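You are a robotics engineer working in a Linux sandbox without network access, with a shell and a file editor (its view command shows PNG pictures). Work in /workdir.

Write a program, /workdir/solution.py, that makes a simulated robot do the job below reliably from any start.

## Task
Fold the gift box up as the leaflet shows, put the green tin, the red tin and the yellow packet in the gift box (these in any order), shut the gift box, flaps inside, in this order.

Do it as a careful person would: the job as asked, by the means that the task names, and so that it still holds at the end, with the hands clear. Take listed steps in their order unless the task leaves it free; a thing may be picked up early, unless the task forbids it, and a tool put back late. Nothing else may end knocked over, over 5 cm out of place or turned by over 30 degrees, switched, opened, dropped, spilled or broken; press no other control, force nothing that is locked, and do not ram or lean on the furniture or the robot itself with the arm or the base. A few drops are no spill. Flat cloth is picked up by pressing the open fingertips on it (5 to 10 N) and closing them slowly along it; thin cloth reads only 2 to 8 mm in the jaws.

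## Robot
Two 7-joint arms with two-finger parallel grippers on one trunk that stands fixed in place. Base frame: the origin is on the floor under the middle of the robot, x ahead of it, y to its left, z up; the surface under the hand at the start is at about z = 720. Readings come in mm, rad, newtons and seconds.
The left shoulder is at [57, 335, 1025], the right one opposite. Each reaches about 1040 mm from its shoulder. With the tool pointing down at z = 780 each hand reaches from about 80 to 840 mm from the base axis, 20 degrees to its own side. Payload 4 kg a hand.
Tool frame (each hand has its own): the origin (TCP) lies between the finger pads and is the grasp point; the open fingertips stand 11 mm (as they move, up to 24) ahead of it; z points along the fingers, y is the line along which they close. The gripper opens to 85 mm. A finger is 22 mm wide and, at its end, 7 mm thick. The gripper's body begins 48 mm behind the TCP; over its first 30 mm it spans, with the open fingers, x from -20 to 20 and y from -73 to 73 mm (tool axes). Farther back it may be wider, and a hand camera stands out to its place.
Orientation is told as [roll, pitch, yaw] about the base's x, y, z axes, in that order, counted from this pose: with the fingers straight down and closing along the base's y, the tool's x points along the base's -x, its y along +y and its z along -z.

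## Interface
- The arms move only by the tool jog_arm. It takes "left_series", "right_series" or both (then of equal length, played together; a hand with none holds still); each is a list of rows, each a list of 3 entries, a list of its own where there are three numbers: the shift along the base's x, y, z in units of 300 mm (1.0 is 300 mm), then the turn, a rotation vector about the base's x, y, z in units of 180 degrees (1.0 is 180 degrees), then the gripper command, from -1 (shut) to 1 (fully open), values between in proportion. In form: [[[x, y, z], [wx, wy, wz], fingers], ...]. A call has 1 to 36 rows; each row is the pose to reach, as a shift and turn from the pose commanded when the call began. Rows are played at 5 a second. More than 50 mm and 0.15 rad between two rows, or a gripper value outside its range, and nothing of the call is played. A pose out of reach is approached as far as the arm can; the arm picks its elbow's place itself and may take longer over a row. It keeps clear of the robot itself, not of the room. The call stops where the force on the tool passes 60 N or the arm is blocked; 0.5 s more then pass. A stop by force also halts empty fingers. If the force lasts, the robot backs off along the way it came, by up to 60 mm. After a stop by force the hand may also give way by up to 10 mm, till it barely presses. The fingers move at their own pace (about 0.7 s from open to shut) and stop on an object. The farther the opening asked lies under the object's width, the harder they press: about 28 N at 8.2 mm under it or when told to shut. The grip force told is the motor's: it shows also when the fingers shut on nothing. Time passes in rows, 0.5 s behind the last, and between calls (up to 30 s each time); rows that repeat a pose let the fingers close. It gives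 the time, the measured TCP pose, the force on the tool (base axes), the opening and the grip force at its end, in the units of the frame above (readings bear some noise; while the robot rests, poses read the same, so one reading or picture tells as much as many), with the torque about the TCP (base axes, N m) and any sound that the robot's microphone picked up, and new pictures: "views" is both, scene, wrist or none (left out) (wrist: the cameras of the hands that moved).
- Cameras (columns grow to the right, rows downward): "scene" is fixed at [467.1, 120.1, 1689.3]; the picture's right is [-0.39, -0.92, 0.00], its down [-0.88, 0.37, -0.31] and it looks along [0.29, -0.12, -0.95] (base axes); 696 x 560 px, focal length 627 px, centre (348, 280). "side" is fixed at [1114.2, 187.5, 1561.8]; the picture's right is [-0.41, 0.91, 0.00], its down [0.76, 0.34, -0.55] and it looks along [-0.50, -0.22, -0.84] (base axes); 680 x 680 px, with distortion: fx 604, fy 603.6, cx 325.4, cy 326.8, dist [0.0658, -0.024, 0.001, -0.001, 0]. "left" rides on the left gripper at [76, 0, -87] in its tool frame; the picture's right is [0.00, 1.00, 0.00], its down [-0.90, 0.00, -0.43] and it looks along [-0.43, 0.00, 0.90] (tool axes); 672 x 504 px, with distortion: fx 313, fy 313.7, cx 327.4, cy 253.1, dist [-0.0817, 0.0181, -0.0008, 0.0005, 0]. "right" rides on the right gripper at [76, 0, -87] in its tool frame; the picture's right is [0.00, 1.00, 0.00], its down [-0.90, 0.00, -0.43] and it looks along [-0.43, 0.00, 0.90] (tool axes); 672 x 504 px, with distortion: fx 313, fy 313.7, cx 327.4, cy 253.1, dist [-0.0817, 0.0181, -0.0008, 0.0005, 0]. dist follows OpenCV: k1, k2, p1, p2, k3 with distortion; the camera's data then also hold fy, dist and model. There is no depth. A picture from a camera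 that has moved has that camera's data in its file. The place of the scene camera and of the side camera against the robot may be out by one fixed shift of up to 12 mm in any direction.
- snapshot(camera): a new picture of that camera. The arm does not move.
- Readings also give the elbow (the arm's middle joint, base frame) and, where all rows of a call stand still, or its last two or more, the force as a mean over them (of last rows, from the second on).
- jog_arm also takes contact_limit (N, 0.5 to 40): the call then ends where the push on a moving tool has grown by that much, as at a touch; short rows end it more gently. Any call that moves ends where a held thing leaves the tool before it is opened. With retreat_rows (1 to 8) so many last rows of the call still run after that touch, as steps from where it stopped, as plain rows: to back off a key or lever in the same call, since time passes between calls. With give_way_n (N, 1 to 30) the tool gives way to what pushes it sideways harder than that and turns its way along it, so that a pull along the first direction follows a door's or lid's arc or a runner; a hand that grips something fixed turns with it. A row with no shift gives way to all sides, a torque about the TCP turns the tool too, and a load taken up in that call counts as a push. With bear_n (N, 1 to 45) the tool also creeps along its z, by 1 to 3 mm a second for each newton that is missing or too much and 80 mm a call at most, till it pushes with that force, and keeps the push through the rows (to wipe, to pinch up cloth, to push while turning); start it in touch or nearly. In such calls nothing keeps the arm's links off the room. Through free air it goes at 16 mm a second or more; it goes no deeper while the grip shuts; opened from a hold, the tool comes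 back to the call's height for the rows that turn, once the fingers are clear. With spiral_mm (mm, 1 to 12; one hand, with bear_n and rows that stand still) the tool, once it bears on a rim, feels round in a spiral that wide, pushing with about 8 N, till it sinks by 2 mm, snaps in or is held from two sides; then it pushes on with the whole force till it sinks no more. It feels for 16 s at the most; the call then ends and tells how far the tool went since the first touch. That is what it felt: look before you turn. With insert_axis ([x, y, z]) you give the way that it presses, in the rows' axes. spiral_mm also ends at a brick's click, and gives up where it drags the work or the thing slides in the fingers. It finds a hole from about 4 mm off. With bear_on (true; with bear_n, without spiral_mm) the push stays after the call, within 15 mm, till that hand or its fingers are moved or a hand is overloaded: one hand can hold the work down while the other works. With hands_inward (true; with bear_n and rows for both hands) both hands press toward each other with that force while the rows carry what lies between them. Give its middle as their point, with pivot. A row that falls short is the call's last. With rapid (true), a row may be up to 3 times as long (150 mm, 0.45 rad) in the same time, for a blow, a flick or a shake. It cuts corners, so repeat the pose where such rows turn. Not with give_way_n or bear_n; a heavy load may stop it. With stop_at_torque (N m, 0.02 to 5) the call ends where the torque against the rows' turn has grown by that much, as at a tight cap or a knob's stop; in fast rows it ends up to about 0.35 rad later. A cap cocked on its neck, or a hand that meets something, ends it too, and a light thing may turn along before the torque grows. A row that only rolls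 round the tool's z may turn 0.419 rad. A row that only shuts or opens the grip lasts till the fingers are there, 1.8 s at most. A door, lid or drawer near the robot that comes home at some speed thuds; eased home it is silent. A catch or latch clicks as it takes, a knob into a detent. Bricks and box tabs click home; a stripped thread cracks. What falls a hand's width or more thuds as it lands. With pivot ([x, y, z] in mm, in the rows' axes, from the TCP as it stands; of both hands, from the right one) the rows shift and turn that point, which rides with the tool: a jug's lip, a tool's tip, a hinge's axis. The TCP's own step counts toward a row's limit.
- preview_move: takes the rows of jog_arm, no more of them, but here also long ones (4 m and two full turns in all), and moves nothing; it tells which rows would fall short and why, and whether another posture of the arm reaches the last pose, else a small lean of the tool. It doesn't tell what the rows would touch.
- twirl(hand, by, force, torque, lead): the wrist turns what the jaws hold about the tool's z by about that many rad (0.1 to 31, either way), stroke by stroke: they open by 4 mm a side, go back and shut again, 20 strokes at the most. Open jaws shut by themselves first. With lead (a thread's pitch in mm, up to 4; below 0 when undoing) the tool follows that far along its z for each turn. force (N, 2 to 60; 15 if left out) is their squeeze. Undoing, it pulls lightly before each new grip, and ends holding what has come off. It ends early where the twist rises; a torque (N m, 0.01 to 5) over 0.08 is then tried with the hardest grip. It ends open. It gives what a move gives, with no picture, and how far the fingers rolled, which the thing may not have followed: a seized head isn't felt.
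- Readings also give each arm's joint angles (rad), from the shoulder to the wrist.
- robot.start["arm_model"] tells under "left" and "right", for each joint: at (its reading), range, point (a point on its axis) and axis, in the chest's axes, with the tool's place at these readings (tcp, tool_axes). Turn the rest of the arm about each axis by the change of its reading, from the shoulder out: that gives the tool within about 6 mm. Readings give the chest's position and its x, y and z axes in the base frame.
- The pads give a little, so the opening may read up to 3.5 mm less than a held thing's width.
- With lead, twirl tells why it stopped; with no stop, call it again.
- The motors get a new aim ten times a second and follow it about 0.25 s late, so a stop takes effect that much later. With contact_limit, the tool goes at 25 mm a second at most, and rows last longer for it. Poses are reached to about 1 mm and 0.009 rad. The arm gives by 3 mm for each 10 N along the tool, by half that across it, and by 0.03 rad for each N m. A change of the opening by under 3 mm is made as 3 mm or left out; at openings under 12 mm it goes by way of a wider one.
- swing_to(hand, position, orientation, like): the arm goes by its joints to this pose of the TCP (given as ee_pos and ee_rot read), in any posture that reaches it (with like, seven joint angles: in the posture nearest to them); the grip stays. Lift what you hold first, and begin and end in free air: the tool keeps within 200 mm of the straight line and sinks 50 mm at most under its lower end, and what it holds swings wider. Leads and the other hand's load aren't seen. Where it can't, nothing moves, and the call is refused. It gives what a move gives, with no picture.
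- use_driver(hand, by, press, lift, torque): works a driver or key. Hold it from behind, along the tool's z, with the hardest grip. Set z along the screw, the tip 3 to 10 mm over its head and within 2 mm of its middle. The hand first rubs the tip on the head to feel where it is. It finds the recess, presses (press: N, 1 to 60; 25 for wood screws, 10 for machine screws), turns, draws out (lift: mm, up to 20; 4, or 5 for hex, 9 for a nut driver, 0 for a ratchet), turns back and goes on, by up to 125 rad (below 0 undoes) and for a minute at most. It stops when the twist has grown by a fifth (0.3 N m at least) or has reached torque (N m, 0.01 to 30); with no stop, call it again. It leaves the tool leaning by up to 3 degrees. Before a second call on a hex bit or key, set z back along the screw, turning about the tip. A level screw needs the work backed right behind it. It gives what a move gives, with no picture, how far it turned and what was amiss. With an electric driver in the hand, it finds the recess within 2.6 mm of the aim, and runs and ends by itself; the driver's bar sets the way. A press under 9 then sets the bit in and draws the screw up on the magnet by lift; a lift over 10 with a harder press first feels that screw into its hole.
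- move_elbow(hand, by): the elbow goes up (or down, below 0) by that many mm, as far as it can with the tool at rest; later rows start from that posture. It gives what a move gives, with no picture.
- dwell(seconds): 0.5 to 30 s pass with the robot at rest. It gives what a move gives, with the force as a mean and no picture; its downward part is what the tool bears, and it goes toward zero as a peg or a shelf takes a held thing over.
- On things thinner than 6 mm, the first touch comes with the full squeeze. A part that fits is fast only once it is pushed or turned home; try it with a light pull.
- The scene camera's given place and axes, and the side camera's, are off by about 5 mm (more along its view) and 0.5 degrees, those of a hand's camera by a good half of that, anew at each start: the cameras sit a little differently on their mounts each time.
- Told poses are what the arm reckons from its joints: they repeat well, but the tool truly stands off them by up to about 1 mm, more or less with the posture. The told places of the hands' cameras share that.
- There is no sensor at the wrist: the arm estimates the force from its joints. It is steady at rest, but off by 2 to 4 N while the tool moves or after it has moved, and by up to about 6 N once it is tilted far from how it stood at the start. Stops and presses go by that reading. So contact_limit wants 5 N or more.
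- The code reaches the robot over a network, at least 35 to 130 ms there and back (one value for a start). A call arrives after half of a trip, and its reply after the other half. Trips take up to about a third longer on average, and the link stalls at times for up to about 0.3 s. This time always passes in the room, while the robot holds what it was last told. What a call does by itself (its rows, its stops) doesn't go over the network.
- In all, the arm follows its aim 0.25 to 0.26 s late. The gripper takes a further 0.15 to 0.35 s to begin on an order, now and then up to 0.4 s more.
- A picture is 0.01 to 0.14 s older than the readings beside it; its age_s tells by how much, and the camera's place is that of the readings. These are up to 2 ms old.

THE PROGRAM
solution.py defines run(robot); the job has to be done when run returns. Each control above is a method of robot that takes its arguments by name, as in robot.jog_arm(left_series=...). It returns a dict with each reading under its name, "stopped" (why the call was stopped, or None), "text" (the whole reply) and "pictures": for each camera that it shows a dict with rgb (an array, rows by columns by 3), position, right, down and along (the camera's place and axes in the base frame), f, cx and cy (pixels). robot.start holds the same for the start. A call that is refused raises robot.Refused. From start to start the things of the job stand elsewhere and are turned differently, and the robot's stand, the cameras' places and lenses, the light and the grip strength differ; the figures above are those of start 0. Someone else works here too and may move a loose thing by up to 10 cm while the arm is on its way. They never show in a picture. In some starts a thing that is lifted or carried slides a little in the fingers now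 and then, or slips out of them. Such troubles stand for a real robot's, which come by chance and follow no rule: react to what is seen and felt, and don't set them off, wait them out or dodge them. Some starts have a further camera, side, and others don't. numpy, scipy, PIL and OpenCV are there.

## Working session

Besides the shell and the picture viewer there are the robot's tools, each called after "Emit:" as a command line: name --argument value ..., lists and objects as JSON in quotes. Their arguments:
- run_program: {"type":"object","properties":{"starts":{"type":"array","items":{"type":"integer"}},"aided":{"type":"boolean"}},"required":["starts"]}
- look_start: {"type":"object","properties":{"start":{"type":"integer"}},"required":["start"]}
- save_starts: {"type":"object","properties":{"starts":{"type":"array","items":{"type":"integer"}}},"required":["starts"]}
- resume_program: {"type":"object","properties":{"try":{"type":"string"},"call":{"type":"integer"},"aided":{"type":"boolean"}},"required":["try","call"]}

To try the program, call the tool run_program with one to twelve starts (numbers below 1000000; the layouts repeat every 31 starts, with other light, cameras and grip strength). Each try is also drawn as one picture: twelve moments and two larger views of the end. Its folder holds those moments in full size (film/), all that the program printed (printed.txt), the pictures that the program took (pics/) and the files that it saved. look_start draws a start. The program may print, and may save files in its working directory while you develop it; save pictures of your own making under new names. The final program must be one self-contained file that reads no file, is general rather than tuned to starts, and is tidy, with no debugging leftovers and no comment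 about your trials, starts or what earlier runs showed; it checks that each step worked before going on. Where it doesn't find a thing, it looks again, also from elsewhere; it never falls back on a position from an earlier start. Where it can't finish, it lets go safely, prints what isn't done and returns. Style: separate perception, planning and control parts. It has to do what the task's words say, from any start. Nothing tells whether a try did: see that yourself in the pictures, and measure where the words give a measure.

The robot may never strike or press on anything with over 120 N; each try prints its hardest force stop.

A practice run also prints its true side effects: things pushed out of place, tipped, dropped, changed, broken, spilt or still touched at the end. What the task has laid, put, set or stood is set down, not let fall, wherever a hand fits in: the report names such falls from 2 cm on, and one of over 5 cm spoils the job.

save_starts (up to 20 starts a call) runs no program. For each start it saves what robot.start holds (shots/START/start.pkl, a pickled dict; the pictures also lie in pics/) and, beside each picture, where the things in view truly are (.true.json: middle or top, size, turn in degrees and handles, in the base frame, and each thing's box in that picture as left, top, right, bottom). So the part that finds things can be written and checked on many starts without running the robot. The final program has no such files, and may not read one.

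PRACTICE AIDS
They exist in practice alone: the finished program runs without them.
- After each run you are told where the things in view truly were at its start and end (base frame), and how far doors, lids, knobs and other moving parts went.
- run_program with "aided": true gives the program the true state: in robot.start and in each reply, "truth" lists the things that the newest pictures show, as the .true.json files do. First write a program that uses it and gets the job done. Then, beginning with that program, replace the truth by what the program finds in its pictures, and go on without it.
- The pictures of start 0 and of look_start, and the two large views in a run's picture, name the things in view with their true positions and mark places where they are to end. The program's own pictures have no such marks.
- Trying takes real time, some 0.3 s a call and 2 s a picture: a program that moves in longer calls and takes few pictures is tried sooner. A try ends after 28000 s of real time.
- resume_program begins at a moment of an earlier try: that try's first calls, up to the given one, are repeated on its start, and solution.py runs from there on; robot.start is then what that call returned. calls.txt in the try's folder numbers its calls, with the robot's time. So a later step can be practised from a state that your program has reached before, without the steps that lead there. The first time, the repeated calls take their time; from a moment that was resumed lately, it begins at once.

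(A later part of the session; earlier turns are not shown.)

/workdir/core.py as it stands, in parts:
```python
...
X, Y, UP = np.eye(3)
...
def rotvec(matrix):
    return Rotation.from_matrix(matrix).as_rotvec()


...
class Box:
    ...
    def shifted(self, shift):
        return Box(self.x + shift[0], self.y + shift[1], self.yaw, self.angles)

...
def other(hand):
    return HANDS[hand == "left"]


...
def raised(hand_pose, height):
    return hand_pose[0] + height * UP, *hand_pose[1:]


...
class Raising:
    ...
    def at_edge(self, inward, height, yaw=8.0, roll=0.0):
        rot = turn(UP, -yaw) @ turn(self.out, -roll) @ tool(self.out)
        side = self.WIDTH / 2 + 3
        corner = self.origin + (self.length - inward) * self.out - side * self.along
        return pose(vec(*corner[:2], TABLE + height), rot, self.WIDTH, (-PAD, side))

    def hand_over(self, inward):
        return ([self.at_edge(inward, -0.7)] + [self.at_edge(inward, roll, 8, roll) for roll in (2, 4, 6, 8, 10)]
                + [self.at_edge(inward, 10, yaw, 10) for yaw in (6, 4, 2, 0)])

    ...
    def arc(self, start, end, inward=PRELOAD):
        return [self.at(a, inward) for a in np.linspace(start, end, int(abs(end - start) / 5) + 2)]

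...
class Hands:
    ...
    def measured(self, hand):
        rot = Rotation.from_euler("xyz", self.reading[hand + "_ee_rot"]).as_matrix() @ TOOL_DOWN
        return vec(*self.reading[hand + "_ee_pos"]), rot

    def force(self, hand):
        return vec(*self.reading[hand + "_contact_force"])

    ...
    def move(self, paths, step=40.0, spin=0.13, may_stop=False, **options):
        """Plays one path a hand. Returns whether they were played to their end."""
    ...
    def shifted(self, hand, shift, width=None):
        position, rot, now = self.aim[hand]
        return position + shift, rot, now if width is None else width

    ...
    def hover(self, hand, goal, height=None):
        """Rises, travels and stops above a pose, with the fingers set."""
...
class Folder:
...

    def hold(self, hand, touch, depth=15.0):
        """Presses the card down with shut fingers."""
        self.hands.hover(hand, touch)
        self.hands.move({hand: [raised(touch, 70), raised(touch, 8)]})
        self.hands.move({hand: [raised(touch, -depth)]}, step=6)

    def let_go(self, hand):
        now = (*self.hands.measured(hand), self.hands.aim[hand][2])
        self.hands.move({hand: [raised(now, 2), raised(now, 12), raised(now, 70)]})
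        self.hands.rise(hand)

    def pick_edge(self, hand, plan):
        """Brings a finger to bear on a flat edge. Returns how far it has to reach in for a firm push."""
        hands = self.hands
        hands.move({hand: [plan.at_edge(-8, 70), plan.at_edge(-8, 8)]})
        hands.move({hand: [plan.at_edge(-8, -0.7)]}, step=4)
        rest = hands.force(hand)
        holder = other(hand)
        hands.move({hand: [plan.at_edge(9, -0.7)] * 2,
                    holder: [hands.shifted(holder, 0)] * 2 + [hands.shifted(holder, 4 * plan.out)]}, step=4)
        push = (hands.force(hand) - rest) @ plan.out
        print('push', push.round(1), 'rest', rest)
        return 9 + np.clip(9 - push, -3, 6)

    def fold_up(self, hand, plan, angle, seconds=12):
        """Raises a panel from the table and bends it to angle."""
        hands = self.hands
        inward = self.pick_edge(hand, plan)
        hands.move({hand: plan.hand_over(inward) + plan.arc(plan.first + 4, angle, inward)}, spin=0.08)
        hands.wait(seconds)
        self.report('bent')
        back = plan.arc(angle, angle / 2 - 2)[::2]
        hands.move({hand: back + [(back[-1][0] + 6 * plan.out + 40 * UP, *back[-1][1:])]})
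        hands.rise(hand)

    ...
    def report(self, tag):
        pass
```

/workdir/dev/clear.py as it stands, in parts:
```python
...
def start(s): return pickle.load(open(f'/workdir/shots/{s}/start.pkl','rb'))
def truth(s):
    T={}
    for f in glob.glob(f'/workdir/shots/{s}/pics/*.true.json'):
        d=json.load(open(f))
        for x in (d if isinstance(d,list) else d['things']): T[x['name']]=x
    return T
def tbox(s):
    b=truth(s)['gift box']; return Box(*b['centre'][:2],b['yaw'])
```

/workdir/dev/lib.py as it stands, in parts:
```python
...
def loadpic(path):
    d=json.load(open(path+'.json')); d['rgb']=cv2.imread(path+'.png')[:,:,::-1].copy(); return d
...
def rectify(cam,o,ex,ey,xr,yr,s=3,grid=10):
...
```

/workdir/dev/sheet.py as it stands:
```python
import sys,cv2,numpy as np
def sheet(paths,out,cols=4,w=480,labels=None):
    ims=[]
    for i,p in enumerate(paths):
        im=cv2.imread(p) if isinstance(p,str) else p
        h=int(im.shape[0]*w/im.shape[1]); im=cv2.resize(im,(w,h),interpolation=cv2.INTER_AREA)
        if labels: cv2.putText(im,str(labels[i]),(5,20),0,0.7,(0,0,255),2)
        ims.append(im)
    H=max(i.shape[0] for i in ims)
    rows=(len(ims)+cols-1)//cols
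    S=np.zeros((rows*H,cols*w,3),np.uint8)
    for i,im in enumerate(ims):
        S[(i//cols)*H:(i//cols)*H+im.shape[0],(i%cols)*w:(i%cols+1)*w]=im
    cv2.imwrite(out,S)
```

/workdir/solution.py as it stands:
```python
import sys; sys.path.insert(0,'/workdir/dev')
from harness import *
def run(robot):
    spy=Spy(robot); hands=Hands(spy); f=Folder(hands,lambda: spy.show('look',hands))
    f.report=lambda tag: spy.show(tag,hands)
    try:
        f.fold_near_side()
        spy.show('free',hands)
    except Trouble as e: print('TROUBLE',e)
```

Emit:
run_program --starts '[28,5]' --aided true

```text
start 28: the program ran to its end; ended at 51 s after 24 calls; force stops 0; side effects: none; picture: runs/017_start28/film.png
truly, at the start (base frame, mm): gift box middle [648.0, -274.0, 721.0], turned -178.0 degrees; green tin middle [549.0, 144.0, 735.0], turned 86.0 degrees; gift box inside top [648.0, -276.0, 723.0], turned -178.0 degrees; red tin middle [644.0, 137.0, 735.0], turned 86.0 degrees; yellow packet middle [744.0, 129.0, 735.0], turned 86.0 degrees; gift box right side middle [535.0, -278.0, 721.0], turned to -0.0 degrees (shut 90.0, open 0.0); gift box right front ear middle [531.0, -175.0, 721.0], turned to -0.0 degrees (shut 90.0, open 0.0); gift box right back ear middle [538.0, -380.0, 721.0], turned to 0.0 degrees (shut 90.0, open 0.0); gift box front wall middle [644.0, -171.0, 721.0], turned to -0.0 degrees (shut 90.0, open 0.0); gift box wall top middle [643.0, -141.0, 721.0], turned to -0.0 degrees (shut 90.0, open 0.0); gift box back wall middle [651.0, -377.0, 721.0], turned to -0.0 degrees (shut 90.0, open 0.0); gift box inner wall middle [642.0, -111.0, 721.0], turned to 0.0 degrees (shut 90.0, open 0.0); narrow parts board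 middle [649.0, 137.0, 723.0], turned 86.0 degrees; gift box right lid wing middle [552.0, -482.0, 721.0], turned to 0.0 degrees (shut 90.0, open 0.0); gift box left side middle [761.0, -270.0, 721.0], turned to -0.0 degrees (shut 90.0, open 0.0); gift box left front ear middle [757.0, -168.0, 721.0], turned to -0.0 degrees (shut 90.0, open 0.0)
truly, at the end (base frame, mm): gift box middle [655.0, -275.0, 721.0], turned -177.0 degrees; green tin middle [549.0, 144.0, 735.0], turned 86.0 degrees; gift box inside top [655.0, -277.0, 723.0], turned -177.0 degrees; red tin middle [644.0, 137.0, 735.0], turned 86.0 degrees; yellow packet middle [744.0, 129.0, 735.0], turned 86.0 degrees; gift box right side middle [541.0, -280.0, 722.0], turned to 0.1 degrees (shut 90.0, open 0.0); gift box front wall middle [650.0, -172.0, 722.0], turned to 0.1 degrees (shut 90.0, open 0.0); gift box right front ear middle [537.0, -178.0, 722.0], turned to 0.0 degrees (shut 90.0, open 0.0); gift box right back ear middle [546.0, -383.0, 722.0], turned to 0.0 degrees (shut 90.0, open 0.0); gift box left side middle [768.0, -270.0, 722.0], turned to 0.2 degrees (shut 90.0, open 0.0); gift box wall top middle [649.0, -142.0, 722.0], turned to -0.0 degrees (shut 90.0, open 0.0); gift box back wall middle [659.0, -378.0, 721.0], turned to 0.0 degrees (shut 90.0, open 0.0); gift box left front ear middle [763.0, -168.0, 722.0], turned to 0.0 degrees (shut 90.0, open 0.0); gift box inner wall middle [647.0, -113.0, 722.0], turned to -0.0 degrees (shut 90.0, open 0.0); gift box left back ear middle [772.0, -373.0, 722.0], turned to 0.0 degrees (shut 90.0, open 0.0); gift box right lid wing middle [561.0, -484.0, 722.0], turned to 0.0 degrees (shut 90.0, open 0.0)
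truly, parts that move: gift box right side turns from 90 (shut) to 0 (open) degrees: -0 at the start, -0 to 0.1 on the way, 0.1 at the end; gift box right front ear turns from 90 (shut) to 0 (open) degrees: -0 at the start, -0 to -0 on the way, 0 at the end; gift box right back ear turns from 90 (shut) to 0 (open) degrees: 0 at the start, 0 to 0 on the way, 0 at the end; gift box front wall turns from 90 (shut) to 0 (open) degrees: -0 at the start, -0 to 0.1 on the way, 0.1 at the end; gift box wall top turns from 90 (shut) to 0 (open) degrees: -0 at the start, -0 to -0 on the way, -0 at the end; gift box back wall turns from 90 (shut) to 0 (open) degrees: -0 at the start, -0 to -0 on the way, 0 at the end; gift box inner wall turns from 90 (shut) to 0 (open) degrees: 0 at the start, 0 to 0 on the way, -0 at the end; gift box right lid wing turns from 90 (shut) to 0 (open) degrees: 0 at the start, 0 to 0 on the way, 0 at the end
[2] look: 648,-274,-178 tilt0  | l F=0,0,0 e=0,0,0 | r F=0,0,0 e=0,0,0
29.59859739443634 right 0
[9] look: 650,-276,-178 tilt0  | l F=-5,2,12 e=2,-2,12 | r F=0,1,-0 e=-0,1,0
push 11.1 rest [-0.3  1.   0.9]
[16] bent: 655,-275,-177 tilt0  | l F=1,0,11 e=6,0,12 | r F=-1,1,-1 e=-0,-0,-0
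[20] done: 655,-275,-177 tilt0  | l F=1,0,11 e=6,0,12 | r F=1,1,-0 e=-1,-0,0
[24] free: 655,-275,-177 tilt0  | l F=-1,0,1 e=-0,0,0 | r F=1,1,-0 e=-1,0,-0

start 5: the program ran to its end; ended at 51 s after 24 calls; force stops 0; side effects: none; picture: runs/017_start5/film.png
truly, at the start (base frame, mm): gift box middle [664.0, -76.0, 721.0], turned 144.0 degrees; green tin middle [773.0, 210.0, 735.0], turned -84.0 degrees; gift box inside top [663.0, -78.0, 723.0], turned 144.0 degrees; red tin middle [679.0, 200.0, 735.0], turned -84.0 degrees; yellow packet middle [579.0, 189.0, 735.0], turned -84.0 degrees; gift box right lid wing middle [462.0, -182.0, 721.0], turned to 0.0 degrees (shut 90.0, open 0.0); gift box lid middle [546.0, -239.0, 721.0], turned to -0.0 degrees (shut 90.0, open 0.0); gift box right back ear middle [513.0, -93.0, 721.0], turned to 0.0 degrees (shut 90.0, open 0.0); gift box back wall middle [604.0, -160.0, 721.0], turned to -0.0 degrees (shut 90.0, open 0.0); gift box lid flap middle [491.0, -315.0, 721.0], turned to 0.0 degrees (shut 90.0, open 0.0); gift box left lid wing middle [627.0, -302.0, 721.0], turned to 0.0 degrees (shut 90.0, open 0.0); narrow parts board middle [674.0, 199.0, 723.0], turned -84.0 degrees; gift box right side middle [573.0, -10.0, 721.0], turned to 0.0 degrees (shut 90.0, open 0.0); gift box left back ear middle [696.0, -226.0, 721.0], turned to 0.0 degrees (shut 90.0, open 0.0); gift box left side middle [756.0, -143.0, 721.0], turned to -0.0 degrees (shut 90.0, open 0.0); gift box right front ear middle [633.0, 73.0, 721.0], turned to -0.0 degrees (shut 90.0, open 0.0)
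truly, at the end (base frame, mm): gift box middle [667.0, -77.0, 721.0], turned 144.0 degrees; green tin middle [773.0, 210.0, 735.0], turned -84.0 degrees; gift box inside top [666.0, -78.0, 723.0], turned 144.0 degrees; red tin middle [679.0, 200.0, 735.0], turned -84.0 degrees; yellow packet middle [579.0, 189.0, 735.0], turned -84.0 degrees; gift box right side middle [576.0, -10.0, 722.0], turned to 0.0 degrees (shut 90.0, open 0.0); gift box left side middle [759.0, -143.0, 722.0], turned to 0.0 degrees (shut 90.0, open 0.0); gift box back wall middle [606.0, -160.0, 721.0], turned to 0.0 degrees (shut 90.0, open 0.0); gift box right back ear middle [516.0, -93.0, 722.0], turned to 0.1 degrees (shut 90.0, open 0.0); gift box right front ear middle [636.0, 73.0, 722.0], turned to 0.0 degrees (shut 90.0, open 0.0); gift box front wall middle [728.0, 7.0, 722.0], turned to 0.0 degrees (shut 90.0, open 0.0); gift box left back ear middle [698.0, -226.0, 722.0], turned to 0.0 degrees (shut 90.0, open 0.0); gift box wall top middle [746.0, 31.0, 722.0], turned to 0.0 degrees (shut 90.0, open 0.0); gift box left front ear middle [819.0, -60.0, 722.0], turned to 0.0 degrees (shut 90.0, open 0.0); gift box inner wall middle [763.0, 55.0, 722.0], turned to -0.0 degrees (shut 90.0, open 0.0); gift box lid middle [549.0, -239.0, 721.0], turned to -0.0 degrees (shut 90.0, open 0.0)
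truly, parts that move: gift box right lid wing turns from 90 (shut) to 0 (open) degrees: 0 at the start, 0 to 0 on the way, 0 at the end; gift box lid turns from 90 (shut) to 0 (open) degrees: -0 at the start, -0 to -0 on the way, -0 at the end; gift box right back ear turns from 90 (shut) to 0 (open) degrees: 0 at the start, 0 to 0.1 on the way, 0.1 at the end; gift box back wall turns from 90 (shut) to 0 (open) degrees: -0 at the start, -0 to -0 on the way, 0 at the end; gift box lid flap turns from 90 (shut) to 0 (open) degrees: 0 at the start, 0 to 0 on the way, 0 at the end; gift box left lid wing turns from 90 (shut) to 0 (open) degrees: 0 at the start, 0 to 0 on the way, 0 at the end; gift box right side turns from 90 (shut) to 0 (open) degrees: 0 at the start, 0 to 0 on the way, 0 at the end; gift box left back ear turns from 90 (shut) to 0 (open) degrees: 0 at the start, 0 to 0 on the way, 0 at the end
[2] look: 664,-76,144 tilt0  | l F=0,0,0 e=0,0,0 | r F=0,0,0 e=0,0,0
55.0 left 0
[9] look: 665,-76,144 tilt0  | l F=-0,3,-1 e=-1,-1,-0 | r F=-7,-4,14 e=1,0,12
push 12.5 rest [-0.8  2.2  0.3]
[16] bent: 668,-77,144 tilt0  | l F=1,2,1 e=0,0,-0 | r F=-1,-4,11 e=6,-3,12
[20] done: 668,-77,144 tilt0  | l F=2,1,0 e=-0,0,-0 | r F=-1,-4,11 e=6,-3,12
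[24] free: 667,-77,144 tilt0  | l F=2,1,0 e=0,0,-0 | r F=-2,-2,-2 e=-0,0,0
```

```bash
cd /workdir && ls runs/013_start26 runs/011_start26; cat runs/013_start26/printed.txt | cut -c1-220 | head -40; cat runs/017_start28/calls.txt | tr '\n' ';'
```

```text
runs/011_start26:
calls.txt
film
film.png
pics
printed.txt
solution.py

runs/013_start26:
calls.txt
film
film.png
pics
printed.txt
solution.py
swing left [-0.04  0.67 -0.63  1.42  0.15  1.06 -0.44] [-0.01, 0.653, -0.578, 1.421, 0.106, 1.056, -0.412] None
[5] 60 t=20.7 L p=558.3,-33.0,745.5 F=6.3,0.3,19.4 w=0.0 e=8.5,-2.8,16.3 R p=357.4,-93.1,774.9 F=-10.7,-0.3,3.4 w=41.1 e=-3.6,0.1,0.0
    RS=50 [497.0, -76.0, 721.0] 177.0 0
    RS=22 [497.0, -76.0, 721.0] 177.0 0
[6] free t=22.9 L p=558.3,-33.0,745.5 F=6.3,0.4,19.8 w=0.0 e=8.5,-2.8,16.3 R p=338.8,-94.7,751.0 F=0.6,1.1,-0.4 w=39.6 e=0.5,-0.2,0.5
    RS=22 [497.0, -76.0, 721.0] 177.0 0
[7] 90 t=25.5 L p=558.2,-33.0,745.5 F=6.3,0.7,20.1 w=0.0 e=8.4,-2.8,16.3 R p=382.1,-94.9,783.0 F=0.0,-1.0,0.1 w=39.6 e=0.1,0.1,0.8
    RS=22 [497.0, -76.0, 721.0] 177.0 0
    RS=22 [497.0, -76.0, 721.0] 177.0 0
    RS=22 [497.0, -76.0, 721.0] 178.0 0
    RS=22 [497.0, -76.0, 721.0] 178.0 0
[11] free t=57.6 L p=557.6,-32.9,745.3 F=5.7,0.6,20.1 w=0.0 e=7.8,-2.7,16.1 R p=348.2,-92.7,766.3 F=-2.1,0.3,0.6 w=39.6 e=-0.1,-0.6,0.2
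    RS=22 [497.0, -76.0, 721.0] 178.0 0
[12] 115 t=59.8 L p=557.6,-32.9,745.3 F=5.2,0.9,20.3 w=0.0 e=7.8,-2.7,16.1 R p=400.5,-97.0,778.9 F=-0.7,0.1,-0.5 w=39.6 e=0.2,-0.4,0.1
    RS=22 [497.0, -76.0, 721.0] 178.0 0
[13] free t=61.9 L p=557.5,-32.9,745.3 F=5.5,0.7,20.1 w=0.0 e=7.7,-2.7,16.1 R p=367.0,-94.0,779.5 F=-0.2,3.4,1.1 w=39.6 e=-0.3,-0.3,0.4
    RS=22 [497.0, -76.0, 721.0] 178.0 0
[14] 140 t=64.1 L p=557.5,-32.9,745.3 F=5.2,0.6,20.3 w=0.0 e=7.7,-2.7,16.1 R p=416.3,-98.1,767.9 F=-1.8,-0.1,0.9 w=39.6 e=0.7,-0.1,0.0
    RS=22 [497.0, -76.0, 721.0] 178.0 0
    RS=22 [496.0, -76.0, 721.0] 178.0 0
    RS=22 [496.0, -76.0, 721.0] 178.0 0
1 0.1 s snapshot;2 0.1 s snapshot;3 2.8 s jog_arm;4 12.5 s swing_to;5 14.2 s jog_arm;6 15.6 s jog_arm;7 19.1 s swing_to;8 19.2 s snapshot;9 19.2 s snapshot;10 20.8 s jog_arm;11 21.9 s jog_arm;12 23.7 s jog_arm;13 31.5 s jog_arm;14 44.0 s dwell;15 44.1 s snapshot;16 44.1 s snapshot;17 46.9 s jog_arm;18 48.0 s jog_arm;19 48.1 s snapshot;20 48.1 s snapshot;21 49.6 s jog_arm;22 50.9 s jog_arm;23 51.0 s snapshot;24 51.0 s snapshot;
```

```bash
cd /workdir && cat runs/011_start26/solution.py; cat runs/011_start26/printed.txt | cut -c1-200
```

```text
import sys,os; sys.path.insert(0,'/workdir/dev')
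from lib import *
def run(robot):
    b=Bot(robot)
    c,B=b.box()
    W=lambda u,v,z: c+B@np.array([u,v,z],float)
    Y=B@Rz(180)
    RL=Y@Rx(-15)@Rz(180)@R0
    w=40
    A=[-11,w/2+3,ahead(w)]   # finger on +y (robot left); leading face is tool -x
    def P(u,z,yaw,roll,pitch=0):
        R=Y@Ry(-pitch)@Rz(-yaw)@Rx(roll)@R0
        return at(W(u,0,z),R,A),R,w
    swing(b,'left',tip(W(-40,-155,200),RL),RL); b.go(left=[(tip(W(-50,-40,150),RL),RL,0),(tip(W(-50,-40,12),RL),RL,0)],right=[P(146,150,8,0),P(146,10,8,0)])
    b.go(left=[(tip(W(-50,-40,-14),RL),RL,0)]*3,step=5); b.rep('press')
    b.go(right=[P(146,-.2,8,0)]*2)
    b.go(right=[P(127,-.2,8,0)]*3,step=2); b.rep('pre')
    b.go(right=[P(127,49*np.sin(np.radians(r))+r*0.15,8,r) for r in (2,4,6,8,10)],views='scene'); b.rep('roll'); b.angles()
    b.go(right=[P(127,10,y,10) for y in (6,4,2,0,-2)],views='scene'); b.rep('yaw'); b.angles()
    def arc(a,r=53.3): 
        pre=6*np.clip((75-a)/20,0,1); k=np.clip((a-10)/30,0,1)
        a=np.radians(a); return P(86.5-7+(r-pre)*np.cos(a),1.5+(r-pre)*np.sin(a)-10*k,-2*(1-k),10*(1-k),15*k)
    for a0,a1 in((12,21),(21,33),(33,45)):
        b.go(right=[arc(a) for a in range(a0+3,a1+1,3)],views='scene'); b.rep(f'arc {a1}'); b.angles()
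    b.go(right=[P(150,20,0,0,15),P(150,1,0,0)],views='scene'); b.angles()
    for u,z in ((79+20,20),(79+1.5,30),(79-10,30),(79-25,25),(79-35,15)):
        b.go(right=[P(130,4,0,0,10),P(u,z,0,0)],step=10,views='scene'); b.rep(u); b.angles()
        b.go(right=[P(150,z,0,0)],views='scene'); b.angles()
    robot.dwell(seconds=20); b.snap('scene'); b.angles()
swing left [-0.04  0.67 -0.63  1.42  0.15  1.06 -0.44] [-0.01, 0.653, -0.578, 1.421, 0.106, 1.056, -0.412] None
[3] press t=12.4 L p=540.2,-29.4,745.3 F=-8.2,8.2,27.6 w=0.0 e=0.4,-0.1,16.1 R p=324.1,-78.9,753.0 F=0.1,2.5,1.3 w=39.6 e=-0.6,-0.7,0.5
[5] pre t=16.4 L p=544.4,-31.1,745.6 F=-0.4,2.8,23.1 w=0.0 e=4.6,-1.8,16.4 R p=337.4,-80.1,742.6 F=-9.2,1.4,2.4 w=39.6 e=-6.2,-0.2,0.3
[6] roll t=18.1 L p=545.0,-31.5,745.4 F=0.4,2.9,22.2 w=0.0 e=5.2,-2.2,16.2 R p=338.3,-84.0,747.1 F=-5.5,0.9,-1.0 w=39.6 e=-4.5,-0.7,-1.1
    RS=8 [492.0, -74.0, 721.0] 175.0 0
[7] yaw t=19.6 L p=545.6,-31.7,745.4 F=0.9,2.1,21.7 w=0.0 e=5.8,-2.4,16.2 R p=342.0,-87.6,746.3 F=-9.8,-1.5,0.8 w=40.5 e=-5.1,-1.7,-1.9
    RS=8 [493.0, -74.0, 721.0] 176.0 0
[8] arc 21 t=20.8 L p=546.3,-32.1,745.4 F=1.8,1.7,21.5 w=0.0 e=6.5,-2.8,16.2 R p=342.5,-87.2,751.1 F=-10.7,-1.8,-1.0 w=40.0 e=-5.8,-2.6,-2.4
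    RS=15 [494.0, -75.0, 721.0] 176.0 0
[9] arc 33 t=22.4 L p=547.2,-32.0,745.3 F=3.4,1.7,20.8 w=0.0 e=7.4,-2.7,16.1 R p=343.9,-85.2,757.0 F=-10.8,-2.0,-0.7 w=40.0 e=-6.5,-2.0,-1.6
    RS=22 [495.0, -75.0, 721.0] 176.0 0
[10] arc 45 t=23.7 L p=548.1,-31.9,745.5 F=4.6,1.3,19.9 w=0.0 e=8.3,-2.6,16.3 R p=347.7,-83.0,763.8 F=-13.8,-0.5,1.3 w=40.7 e=-7.4,-0.4,-0.0
    RS=31 [496.0, -75.0, 721.0] 176.0 0
    RS=10 [497.0, -75.0, 721.0] 177.0 0
[12] 99 t=26.9 L p=550.6,-30.9,745.5 F=8.6,2.7,19.5 w=0.0 e=10.8,-1.6,16.3 R p=363.9,-85.4,762.4 F=-18.2,0.1,6.3 w=40.5 e=-10.5,-1.1,-0.1
    RS=27 [509.0, -76.0, 721.0] 179.0 0
    RS=10 [509.0, -76.0, 721.0] 179.0 0
[14] 80.5 t=30.4 L p=550.4,-31.0,745.4 F=7.6,3.4,20.5 w=0.0 e=10.6,-1.7,16.2 R p=392.6,-86.0,772.5 F=1.5,-0.7,-0.2 w=39.6 e=-0.2,-0.1,-0.0
    RS=10 [509.0, -76.0, 721.0] 179.0 0
    RS=10 [509.0, -76.0, 721.0] 179.0 0
[16] 69 t=34.3 L p=550.2,-30.7,745.3 F=7.4,2.5,20.7 w=0.0 e=10.4,-1.4,16.1 R p=404.1,-86.9,773.3 F=-0.4,-0.4,-1.2 w=39.6 e=-0.2,0.0,0.8
    RS=11 [515.0, -77.0, 721.0] -179.0 0
    RS=11 [515.0, -77.0, 721.0] -179.0 0
[18] 54 t=38.6 L p=549.4,-30.7,745.6 F=6.1,1.8,20.1 w=0.0 e=9.6,-1.4,16.4 R p=418.9,-87.6,767.6 F=-0.8,-1.2,0.2 w=40.5 e=-0.3,0.6,0.1
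    RS=10 [544.0, -78.0, 721.0] -172.0 0
    RS=10 [544.0, -78.0, 721.0] -172.0 0
[20] 44 t=43.0 L p=550.8,-30.8,745.5 F=6.8,1.6,19.6 w=0.0 e=11.0,-1.5,16.3 R p=429.1,-89.3,758.1 F=0.2,0.7,-0.9 w=39.6 e=-0.1,-0.2,0.6
    RS=11 [559.0, -77.0, 721.0] -169.0 0
    RS=11 [559.0, -77.0, 721.0] -169.0 0
    RS=11 [559.0, -78.0, 721.0] -169.0 0
```

```bash
cd /workdir && python3 - <<'E'
s=open('core.py').read()
old=s[s.index("    def hold(self, hand, touch"):s.index("    def let_go(")]
new='''    def hold(self, hand, touch, force=35.0):
        """Presses the card straight down with shut fingers."""
        hands = self.hands
        hands.hover(hand, touch)
        hands.move({hand: [raised(touch, 70), raised(touch, 8)]})
        rest = hands.force(hand)
        hands.move({hand: [raised(touch, -10)]}, step=6)
        for _ in range(5):
            missing = force * UP - (hands.force(hand) - rest)
            print('  hold', (hands.force(hand) - rest).round(1), (hands.measured(hand)[0] - hands.aim[hand][0]).round(1), (hands.measured(hand)[0] - touch[0]).round(1), np.degrees(rotvec(hands.measured(hand)[1]@touch[1].T)).round(1))
            if np.linalg.norm(missing) < 4:
                break
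            hands.move({hand: [hands.shifted(hand, -np.clip(0.55 * missing, -10, 10))]}, step=6)

'''
s=s.replace(old,new)
old=s[s.index("        holder = other(hand)\n        hands.move({hand: [plan.at_edge(9"):s.index("    def fold_up(")]
new='''        hands.move({hand: [plan.at_edge(9, -0.7)]}, step=4)
        push = (hands.force(hand) - rest) @ plan.out
        print('push', push.round(1), 'rest', rest)
        self.report('pushed')
        return 9 + np.clip(0.7 * (9 - push), -2, 5)

'''
s=s.replace(old,new)
s=s.replace('''        hands.move({hand: plan.hand_over(inward) + plan.arc(plan.first + 4, angle, inward)}, spin=0.08)
''','''        hands.move({hand: plan.hand_over(inward)[:6]}, spin=0.08)
        self.report('rolled')
        hands.move({hand: plan.hand_over(inward)[6:]}, spin=0.08)
        self.report('yawed')
        hands.move({hand: plan.arc(plan.first + 4, 30, inward)}, spin=0.08)
        self.report('30')
        hands.move({hand: plan.arc(35, 60, inward)}, spin=0.08)
        self.report('60')
        hands.move({hand: plan.arc(65, angle, inward)}, spin=0.08)
''')
open('core.py','w').write(s)
E
```

```text
(no output)
```

Emit:
run_program --starts '[28,5]' --aided true

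```text
start 28: the program ran to its end; ended at 19 s after 10 calls; force stops 0; side effects: gift box is still touched; picture: runs/018_start28/film.png
truly, at the start (base frame, mm): gift box middle [648.0, -274.0, 721.0], turned -178.0 degrees; green tin middle [549.0, 144.0, 735.0], turned 86.0 degrees; gift box inside top [648.0, -276.0, 723.0], turned -178.0 degrees; red tin middle [644.0, 137.0, 735.0], turned 86.0 degrees; yellow packet middle [744.0, 129.0, 735.0], turned 86.0 degrees; gift box right side middle [535.0, -278.0, 721.0], turned to -0.0 degrees (shut 90.0, open 0.0); gift box right front ear middle [531.0, -175.0, 721.0], turned to -0.0 degrees (shut 90.0, open 0.0); gift box right back ear middle [538.0, -380.0, 721.0], turned to 0.0 degrees (shut 90.0, open 0.0); gift box front wall middle [644.0, -171.0, 721.0], turned to -0.0 degrees (shut 90.0, open 0.0); gift box wall top middle [643.0, -141.0, 721.0], turned to -0.0 degrees (shut 90.0, open 0.0); gift box back wall middle [651.0, -377.0, 721.0], turned to -0.0 degrees (shut 90.0, open 0.0); gift box inner wall middle [642.0, -111.0, 721.0], turned to 0.0 degrees (shut 90.0, open 0.0); narrow parts board middle [649.0, 137.0, 723.0], turned 86.0 degrees; gift box right lid wing middle [552.0, -482.0, 721.0], turned to 0.0 degrees (shut 90.0, open 0.0); gift box left side middle [761.0, -270.0, 721.0], turned to -0.0 degrees (shut 90.0, open 0.0); gift box left front ear middle [757.0, -168.0, 721.0], turned to -0.0 degrees (shut 90.0, open 0.0)
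truly, at the end (base frame, mm): gift box middle [650.0, -276.0, 721.0], turned -178.0 degrees; green tin middle [549.0, 144.0, 735.0], turned 86.0 degrees; gift box inside top [650.0, -277.0, 723.0], turned -178.0 degrees; red tin middle [644.0, 137.0, 735.0], turned 86.0 degrees; yellow packet middle [744.0, 129.0, 735.0], turned 86.0 degrees; gift box front wall middle [646.0, -172.0, 722.0], turned to 0.0 degrees (shut 90.0, open 0.0); gift box left side middle [763.0, -272.0, 722.0], turned to 0.0 degrees (shut 90.0, open 0.0); gift box wall top middle [645.0, -143.0, 722.0], turned to -0.0 degrees (shut 90.0, open 0.0); gift box back wall middle [653.0, -379.0, 721.0], turned to 0.0 degrees (shut 90.0, open 0.0); gift box right side middle [536.0, -279.0, 722.0], turned to 0.0 degrees (shut 90.0, open 0.0); gift box left front ear middle [759.0, -169.0, 722.0], turned to 0.0 degrees (shut 90.0, open 0.0); gift box inner wall middle [644.0, -113.0, 722.0], turned to -0.0 degrees (shut 90.0, open 0.0); gift box right front ear middle [533.0, -177.0, 722.0], turned to 0.0 degrees (shut 90.0, open 0.0); gift box left back ear middle [766.0, -374.0, 722.0], turned to 0.0 degrees (shut 90.0, open 0.0); gift box right back ear middle [540.0, -382.0, 722.0], turned to 0.0 degrees (shut 90.0, open 0.0); gift box lid middle [656.0, -477.0, 721.0], turned to -0.0 degrees (shut 90.0, open 0.0)
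truly, parts that move: gift box right side turns from 90 (shut) to 0 (open) degrees: -0 at the start, -0 to -0 on the way, 0 at the end; gift box right front ear turns from 90 (shut) to 0 (open) degrees: -0 at the start, -0 to -0 on the way, 0 at the end; gift box right back ear turns from 90 (shut) to 0 (open) degrees: 0 at the start, 0 to 0 on the way, 0 at the end; gift box front wall turns from 90 (shut) to 0 (open) degrees: -0 at the start, -0 to -0 on the way, 0 at the end; gift box wall top turns from 90 (shut) to 0 (open) degrees: -0 at the start, -0 to -0 on the way, -0 at the end; gift box back wall turns from 90 (shut) to 0 (open) degrees: -0 at the start, -0 to -0 on the way, 0 at the end; gift box inner wall turns from 90 (shut) to 0 (open) degrees: 0 at the start, 0 to 0 on the way, -0 at the end; gift box right lid wing turns from 90 (shut) to 0 (open) degrees: 0 at the start, 0 to 0 on the way, 0 at the end
[2] look: 648,-274,-178 tilt0  | l F=0,0,0 e=0,0,0 | r F=0,0,0 e=0,0,0
29.59859739443634 right 0
  hold [-1.5 -0.4  7.6] [ 0.7 -0.7  7.3] [ 0.7 -0.7 -2.7] [-0.2 -0.2 -0. ]
  hold [-4.8  4.9 17.5] [ 2.3 -1.3 17.3] [ 1.5 -1.5 -2.7] [-0.5 -0.4  0.1]
  hold [-3.   1.8 25.7] [ 4.7 -3.8 26.8] [ 1.3 -1.3 -2.8] [-1.2 -0.8  0.1]
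  hold [-4.6  3.4 30.8] [ 6.4 -4.7 31.9] [ 1.3 -1.2 -2.8] [-1.5 -1.   0.1]
[10] STOP stopped in row 1 (left hand): the arm was blocked (hand on something outside); the commanded pose is now the m
TROUBLE stopped in row 1 (left hand): the arm was blocked (hand on something outside); the commanded pose is now the measured one

start 5: the program ran to its end; ended at 59 s after 41 calls; force stops 0; side effects: none; picture: runs/018_start5/film.png
truly, at the start (base frame, mm): gift box middle [664.0, -76.0, 721.0], turned 144.0 degrees; green tin middle [773.0, 210.0, 735.0], turned -84.0 degrees; gift box inside top [663.0, -78.0, 723.0], turned 144.0 degrees; red tin middle [679.0, 200.0, 735.0], turned -84.0 degrees; yellow packet middle [579.0, 189.0, 735.0], turned -84.0 degrees; gift box right lid wing middle [462.0, -182.0, 721.0], turned to 0.0 degrees (shut 90.0, open 0.0); gift box lid middle [546.0, -239.0, 721.0], turned to -0.0 degrees (shut 90.0, open 0.0); gift box right back ear middle [513.0, -93.0, 721.0], turned to 0.0 degrees (shut 90.0, open 0.0); gift box back wall middle [604.0, -160.0, 721.0], turned to -0.0 degrees (shut 90.0, open 0.0); gift box lid flap middle [491.0, -315.0, 721.0], turned to 0.0 degrees (shut 90.0, open 0.0); gift box left lid wing middle [627.0, -302.0, 721.0], turned to 0.0 degrees (shut 90.0, open 0.0); narrow parts board middle [674.0, 199.0, 723.0], turned -84.0 degrees; gift box right side middle [573.0, -10.0, 721.0], turned to 0.0 degrees (shut 90.0, open 0.0); gift box left back ear middle [696.0, -226.0, 721.0], turned to 0.0 degrees (shut 90.0, open 0.0); gift box left side middle [756.0, -143.0, 721.0], turned to -0.0 degrees (shut 90.0, open 0.0); gift box right front ear middle [633.0, 73.0, 721.0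], turned to -0.0 degrees (shut 90.0, open 0.0)
truly, at the end (base frame, mm): gift box middle [667.0, -77.0, 721.0], turned 144.0 degrees; green tin middle [773.0, 210.0, 735.0], turned -84.0 degrees; gift box inside top [666.0, -78.0, 723.0], turned 144.0 degrees; red tin middle [679.0, 200.0, 735.0], turned -84.0 degrees; yellow packet middle [579.0, 189.0, 735.0], turned -84.0 degrees; gift box right side middle [592.0, -23.0, 748.0], turned to 78.4 degrees (shut 90.0, open 0.0); gift box right back ear middle [532.0, -106.0, 747.0], turned to 0.0 degrees (shut 90.0, open 0.0); gift box right front ear middle [652.0, 60.0, 747.0], turned to 0.0 degrees (shut 90.0, open 0.0); gift box left side middle [758.0, -143.0, 722.0], turned to 0.1 degrees (shut 90.0, open 0.0); gift box back wall middle [606.0, -160.0, 722.0], turned to 0.0 degrees (shut 90.0, open 0.0); gift box front wall middle [727.0, 7.0, 722.0], turned to 0.0 degrees (shut 90.0, open 0.0); gift box left back ear middle [698.0, -226.0, 722.0], turned to 0.1 degrees (shut 90.0, open 0.0); gift box wall top middle [745.0, 31.0, 722.0], turned to -0.0 degrees (shut 90.0, open 0.0); gift box left front ear middle [818.0, -60.0, 722.0], turned to 0.0 degrees (shut 90.0, open 0.0); gift box inner wall middle [762.0, 55.0, 722.0], turned to -0.0 degrees (shut 90.0, open 0.0); gift box lid middle [549.0, -240.0, 722.0], turned to -0.0 degrees (shut 90.0, open 0.0)
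truly, parts that move: gift box right lid wing turns from 90 (shut) to 0 (open) degrees: 0 at the start, 0 to 0 on the way, 0 at the end; gift box lid turns from 90 (shut) to 0 (open) degrees: -0 at the start, -0.1 to -0 on the way, -0 at the end; gift box right back ear turns from 90 (shut) to 0 (open) degrees: 0 at the start, 0 to 0.1 on the way, 0 at the end; gift box back wall turns from 90 (shut) to 0 (open) degrees: -0 at the start, -0 to 0.1 on the way, 0 at the end; gift box lid flap turns from 90 (shut) to 0 (open) degrees: 0 at the start, 0 to 0 on the way, 0 at the end; gift box left lid wing turns from 90 (shut) to 0 (open) degrees: 0 at the start, 0 to 0 on the way, 0 at the end; gift box right side turns from 90 (shut) to 0 (open) degrees: 0 at the start, 0 to 132.3 on the way, 78.4 at the end; gift box left back ear turns from 90 (shut) to 0 (open) degrees: 0 at the start, 0 to 0.1 on the way, 0.1 at the end
[2] look: 664,-76,144 tilt0  | l F=0,0,0 e=0,0,0 | r F=0,0,0 e=0,0,0
55.0 left 0
  hold [-4.   0.4  9.3] [0.8 0.3 7.8] [ 0.8  0.3 -2.2] [ 0.3 -0.   0.2]
  hold [-8.5 -2.1 21.6] [ 2.9  0.  17.4] [ 0.7  0.2 -2.6] [ 0.5 -0.4  0.3]
  hold [-2.4 -0.4 28.1] [ 6.5  1.  24.3] [-0.3  0.  -3.1] [ 0.8 -1.6 -0.1]
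  hold [-2.4 -2.  32.8] [ 7.8  1.2 28. ] [-0.4  0.  -3.2] [ 0.8 -1.8 -0.1]
[12] look: 665,-76,144 tilt0  | l F=-2,2,1 e=-0,0,1 | r F=-4,-4,34 e=8,1,28
push 17.6 rest [-1.2  0.4  1. ]
[17] pushed: 665,-76,144 tilt0  | l F=-15,11,7 e=-7,5,0 | r F=-3,-4,33 e=8,1,28
[20] rolled: 665,-76,144 tilt0 NS=9 | l F=-6,7,-1 e=-4,4,-2 | r F=-3,-4,33 e=8,1,28
[23] yawed: 665,-76,144 tilt0 NS=9 | l F=-8,10,1 e=-4,4,-2 | r F=-3,-4,33 e=8,1,28
[26] 30: 666,-76,144 tilt0 NS=16 | l F=-8,9,-3 e=-6,5,-5 | r F=-3,-4,34 e=8,1,28
[29] 60: 667,-77,144 tilt0 NS=56 | l F=-4,3,1 e=-2,1,-1 | r F=-2,-4,34 e=9,1,28
[33] bent: 667,-77,144 tilt0 NS=132 | l F=-2,4,1 e=-1,1,-0 | r F=-2,-4,34 e=10,1,28
[37] done: 667,-77,144 tilt0 NS=78 | l F=0,1,1 e=0,-0,-1 | r F=-3,-4,34 e=10,1,28
[41] free: 667,-77,144 tilt0 NS=78 | l F=0,1,1 e=1,-0,-2 | r F=-2,-1,-3 e=1,-0,1
```

```bash
cd /workdir
cat > dev/t2.py <<'E'
import sys; sys.path.insert(0,'/workdir/dev')
from clear import *
from lib import rectify,loadpic
from sheet import sheet
ims=[]
S=0.4
for s in range(31):
    if s%2 and s not in(7,9,15,21): continue
    im=None
    for c in('scene','side'):
        cam=loadpic(f'shots/{s}/pics/000_{c}')
        r=rectify(cam,(0,0,720),(0,-1,0),(-1,0,0),(-450,850),(-1150,-250),s=S,grid=0)
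        im=r if im is None else np.where((im.sum(2)==0)[...,None]|((im.min(2)>205))[...,None],r,im)
    im=np.ascontiguousarray(im)
    for y in range(-800,401,200): cv2.line(im,(int((450-y)*S),0),(int((450-y)*S),8),(0,255,255)); 
    for y in (-600,): cv2.line(im,(int((450-y)*S),0),(int((450-y)*S),400),(0,255,255)); 
    for x in (500,700): cv2.line(im,(0,int((1150-x)*S)),(600,int((1150-x)*S)),(0,255,255))
    cv2.putText(im,str(s),(4,30),0,.8,(0,0,255),2); ims.append(im)
ims=ims[:20]
G=np.vstack([np.hstack(ims[i:i+4]) for i in range(0,20,4)])
cv2.imwrite('dev/a.png',cv2.resize(G,None,fx=.8,fy=.8,interpolation=cv2.INTER_AREA))
E
python3 dev/t2.py
```

```text
(no output)
```

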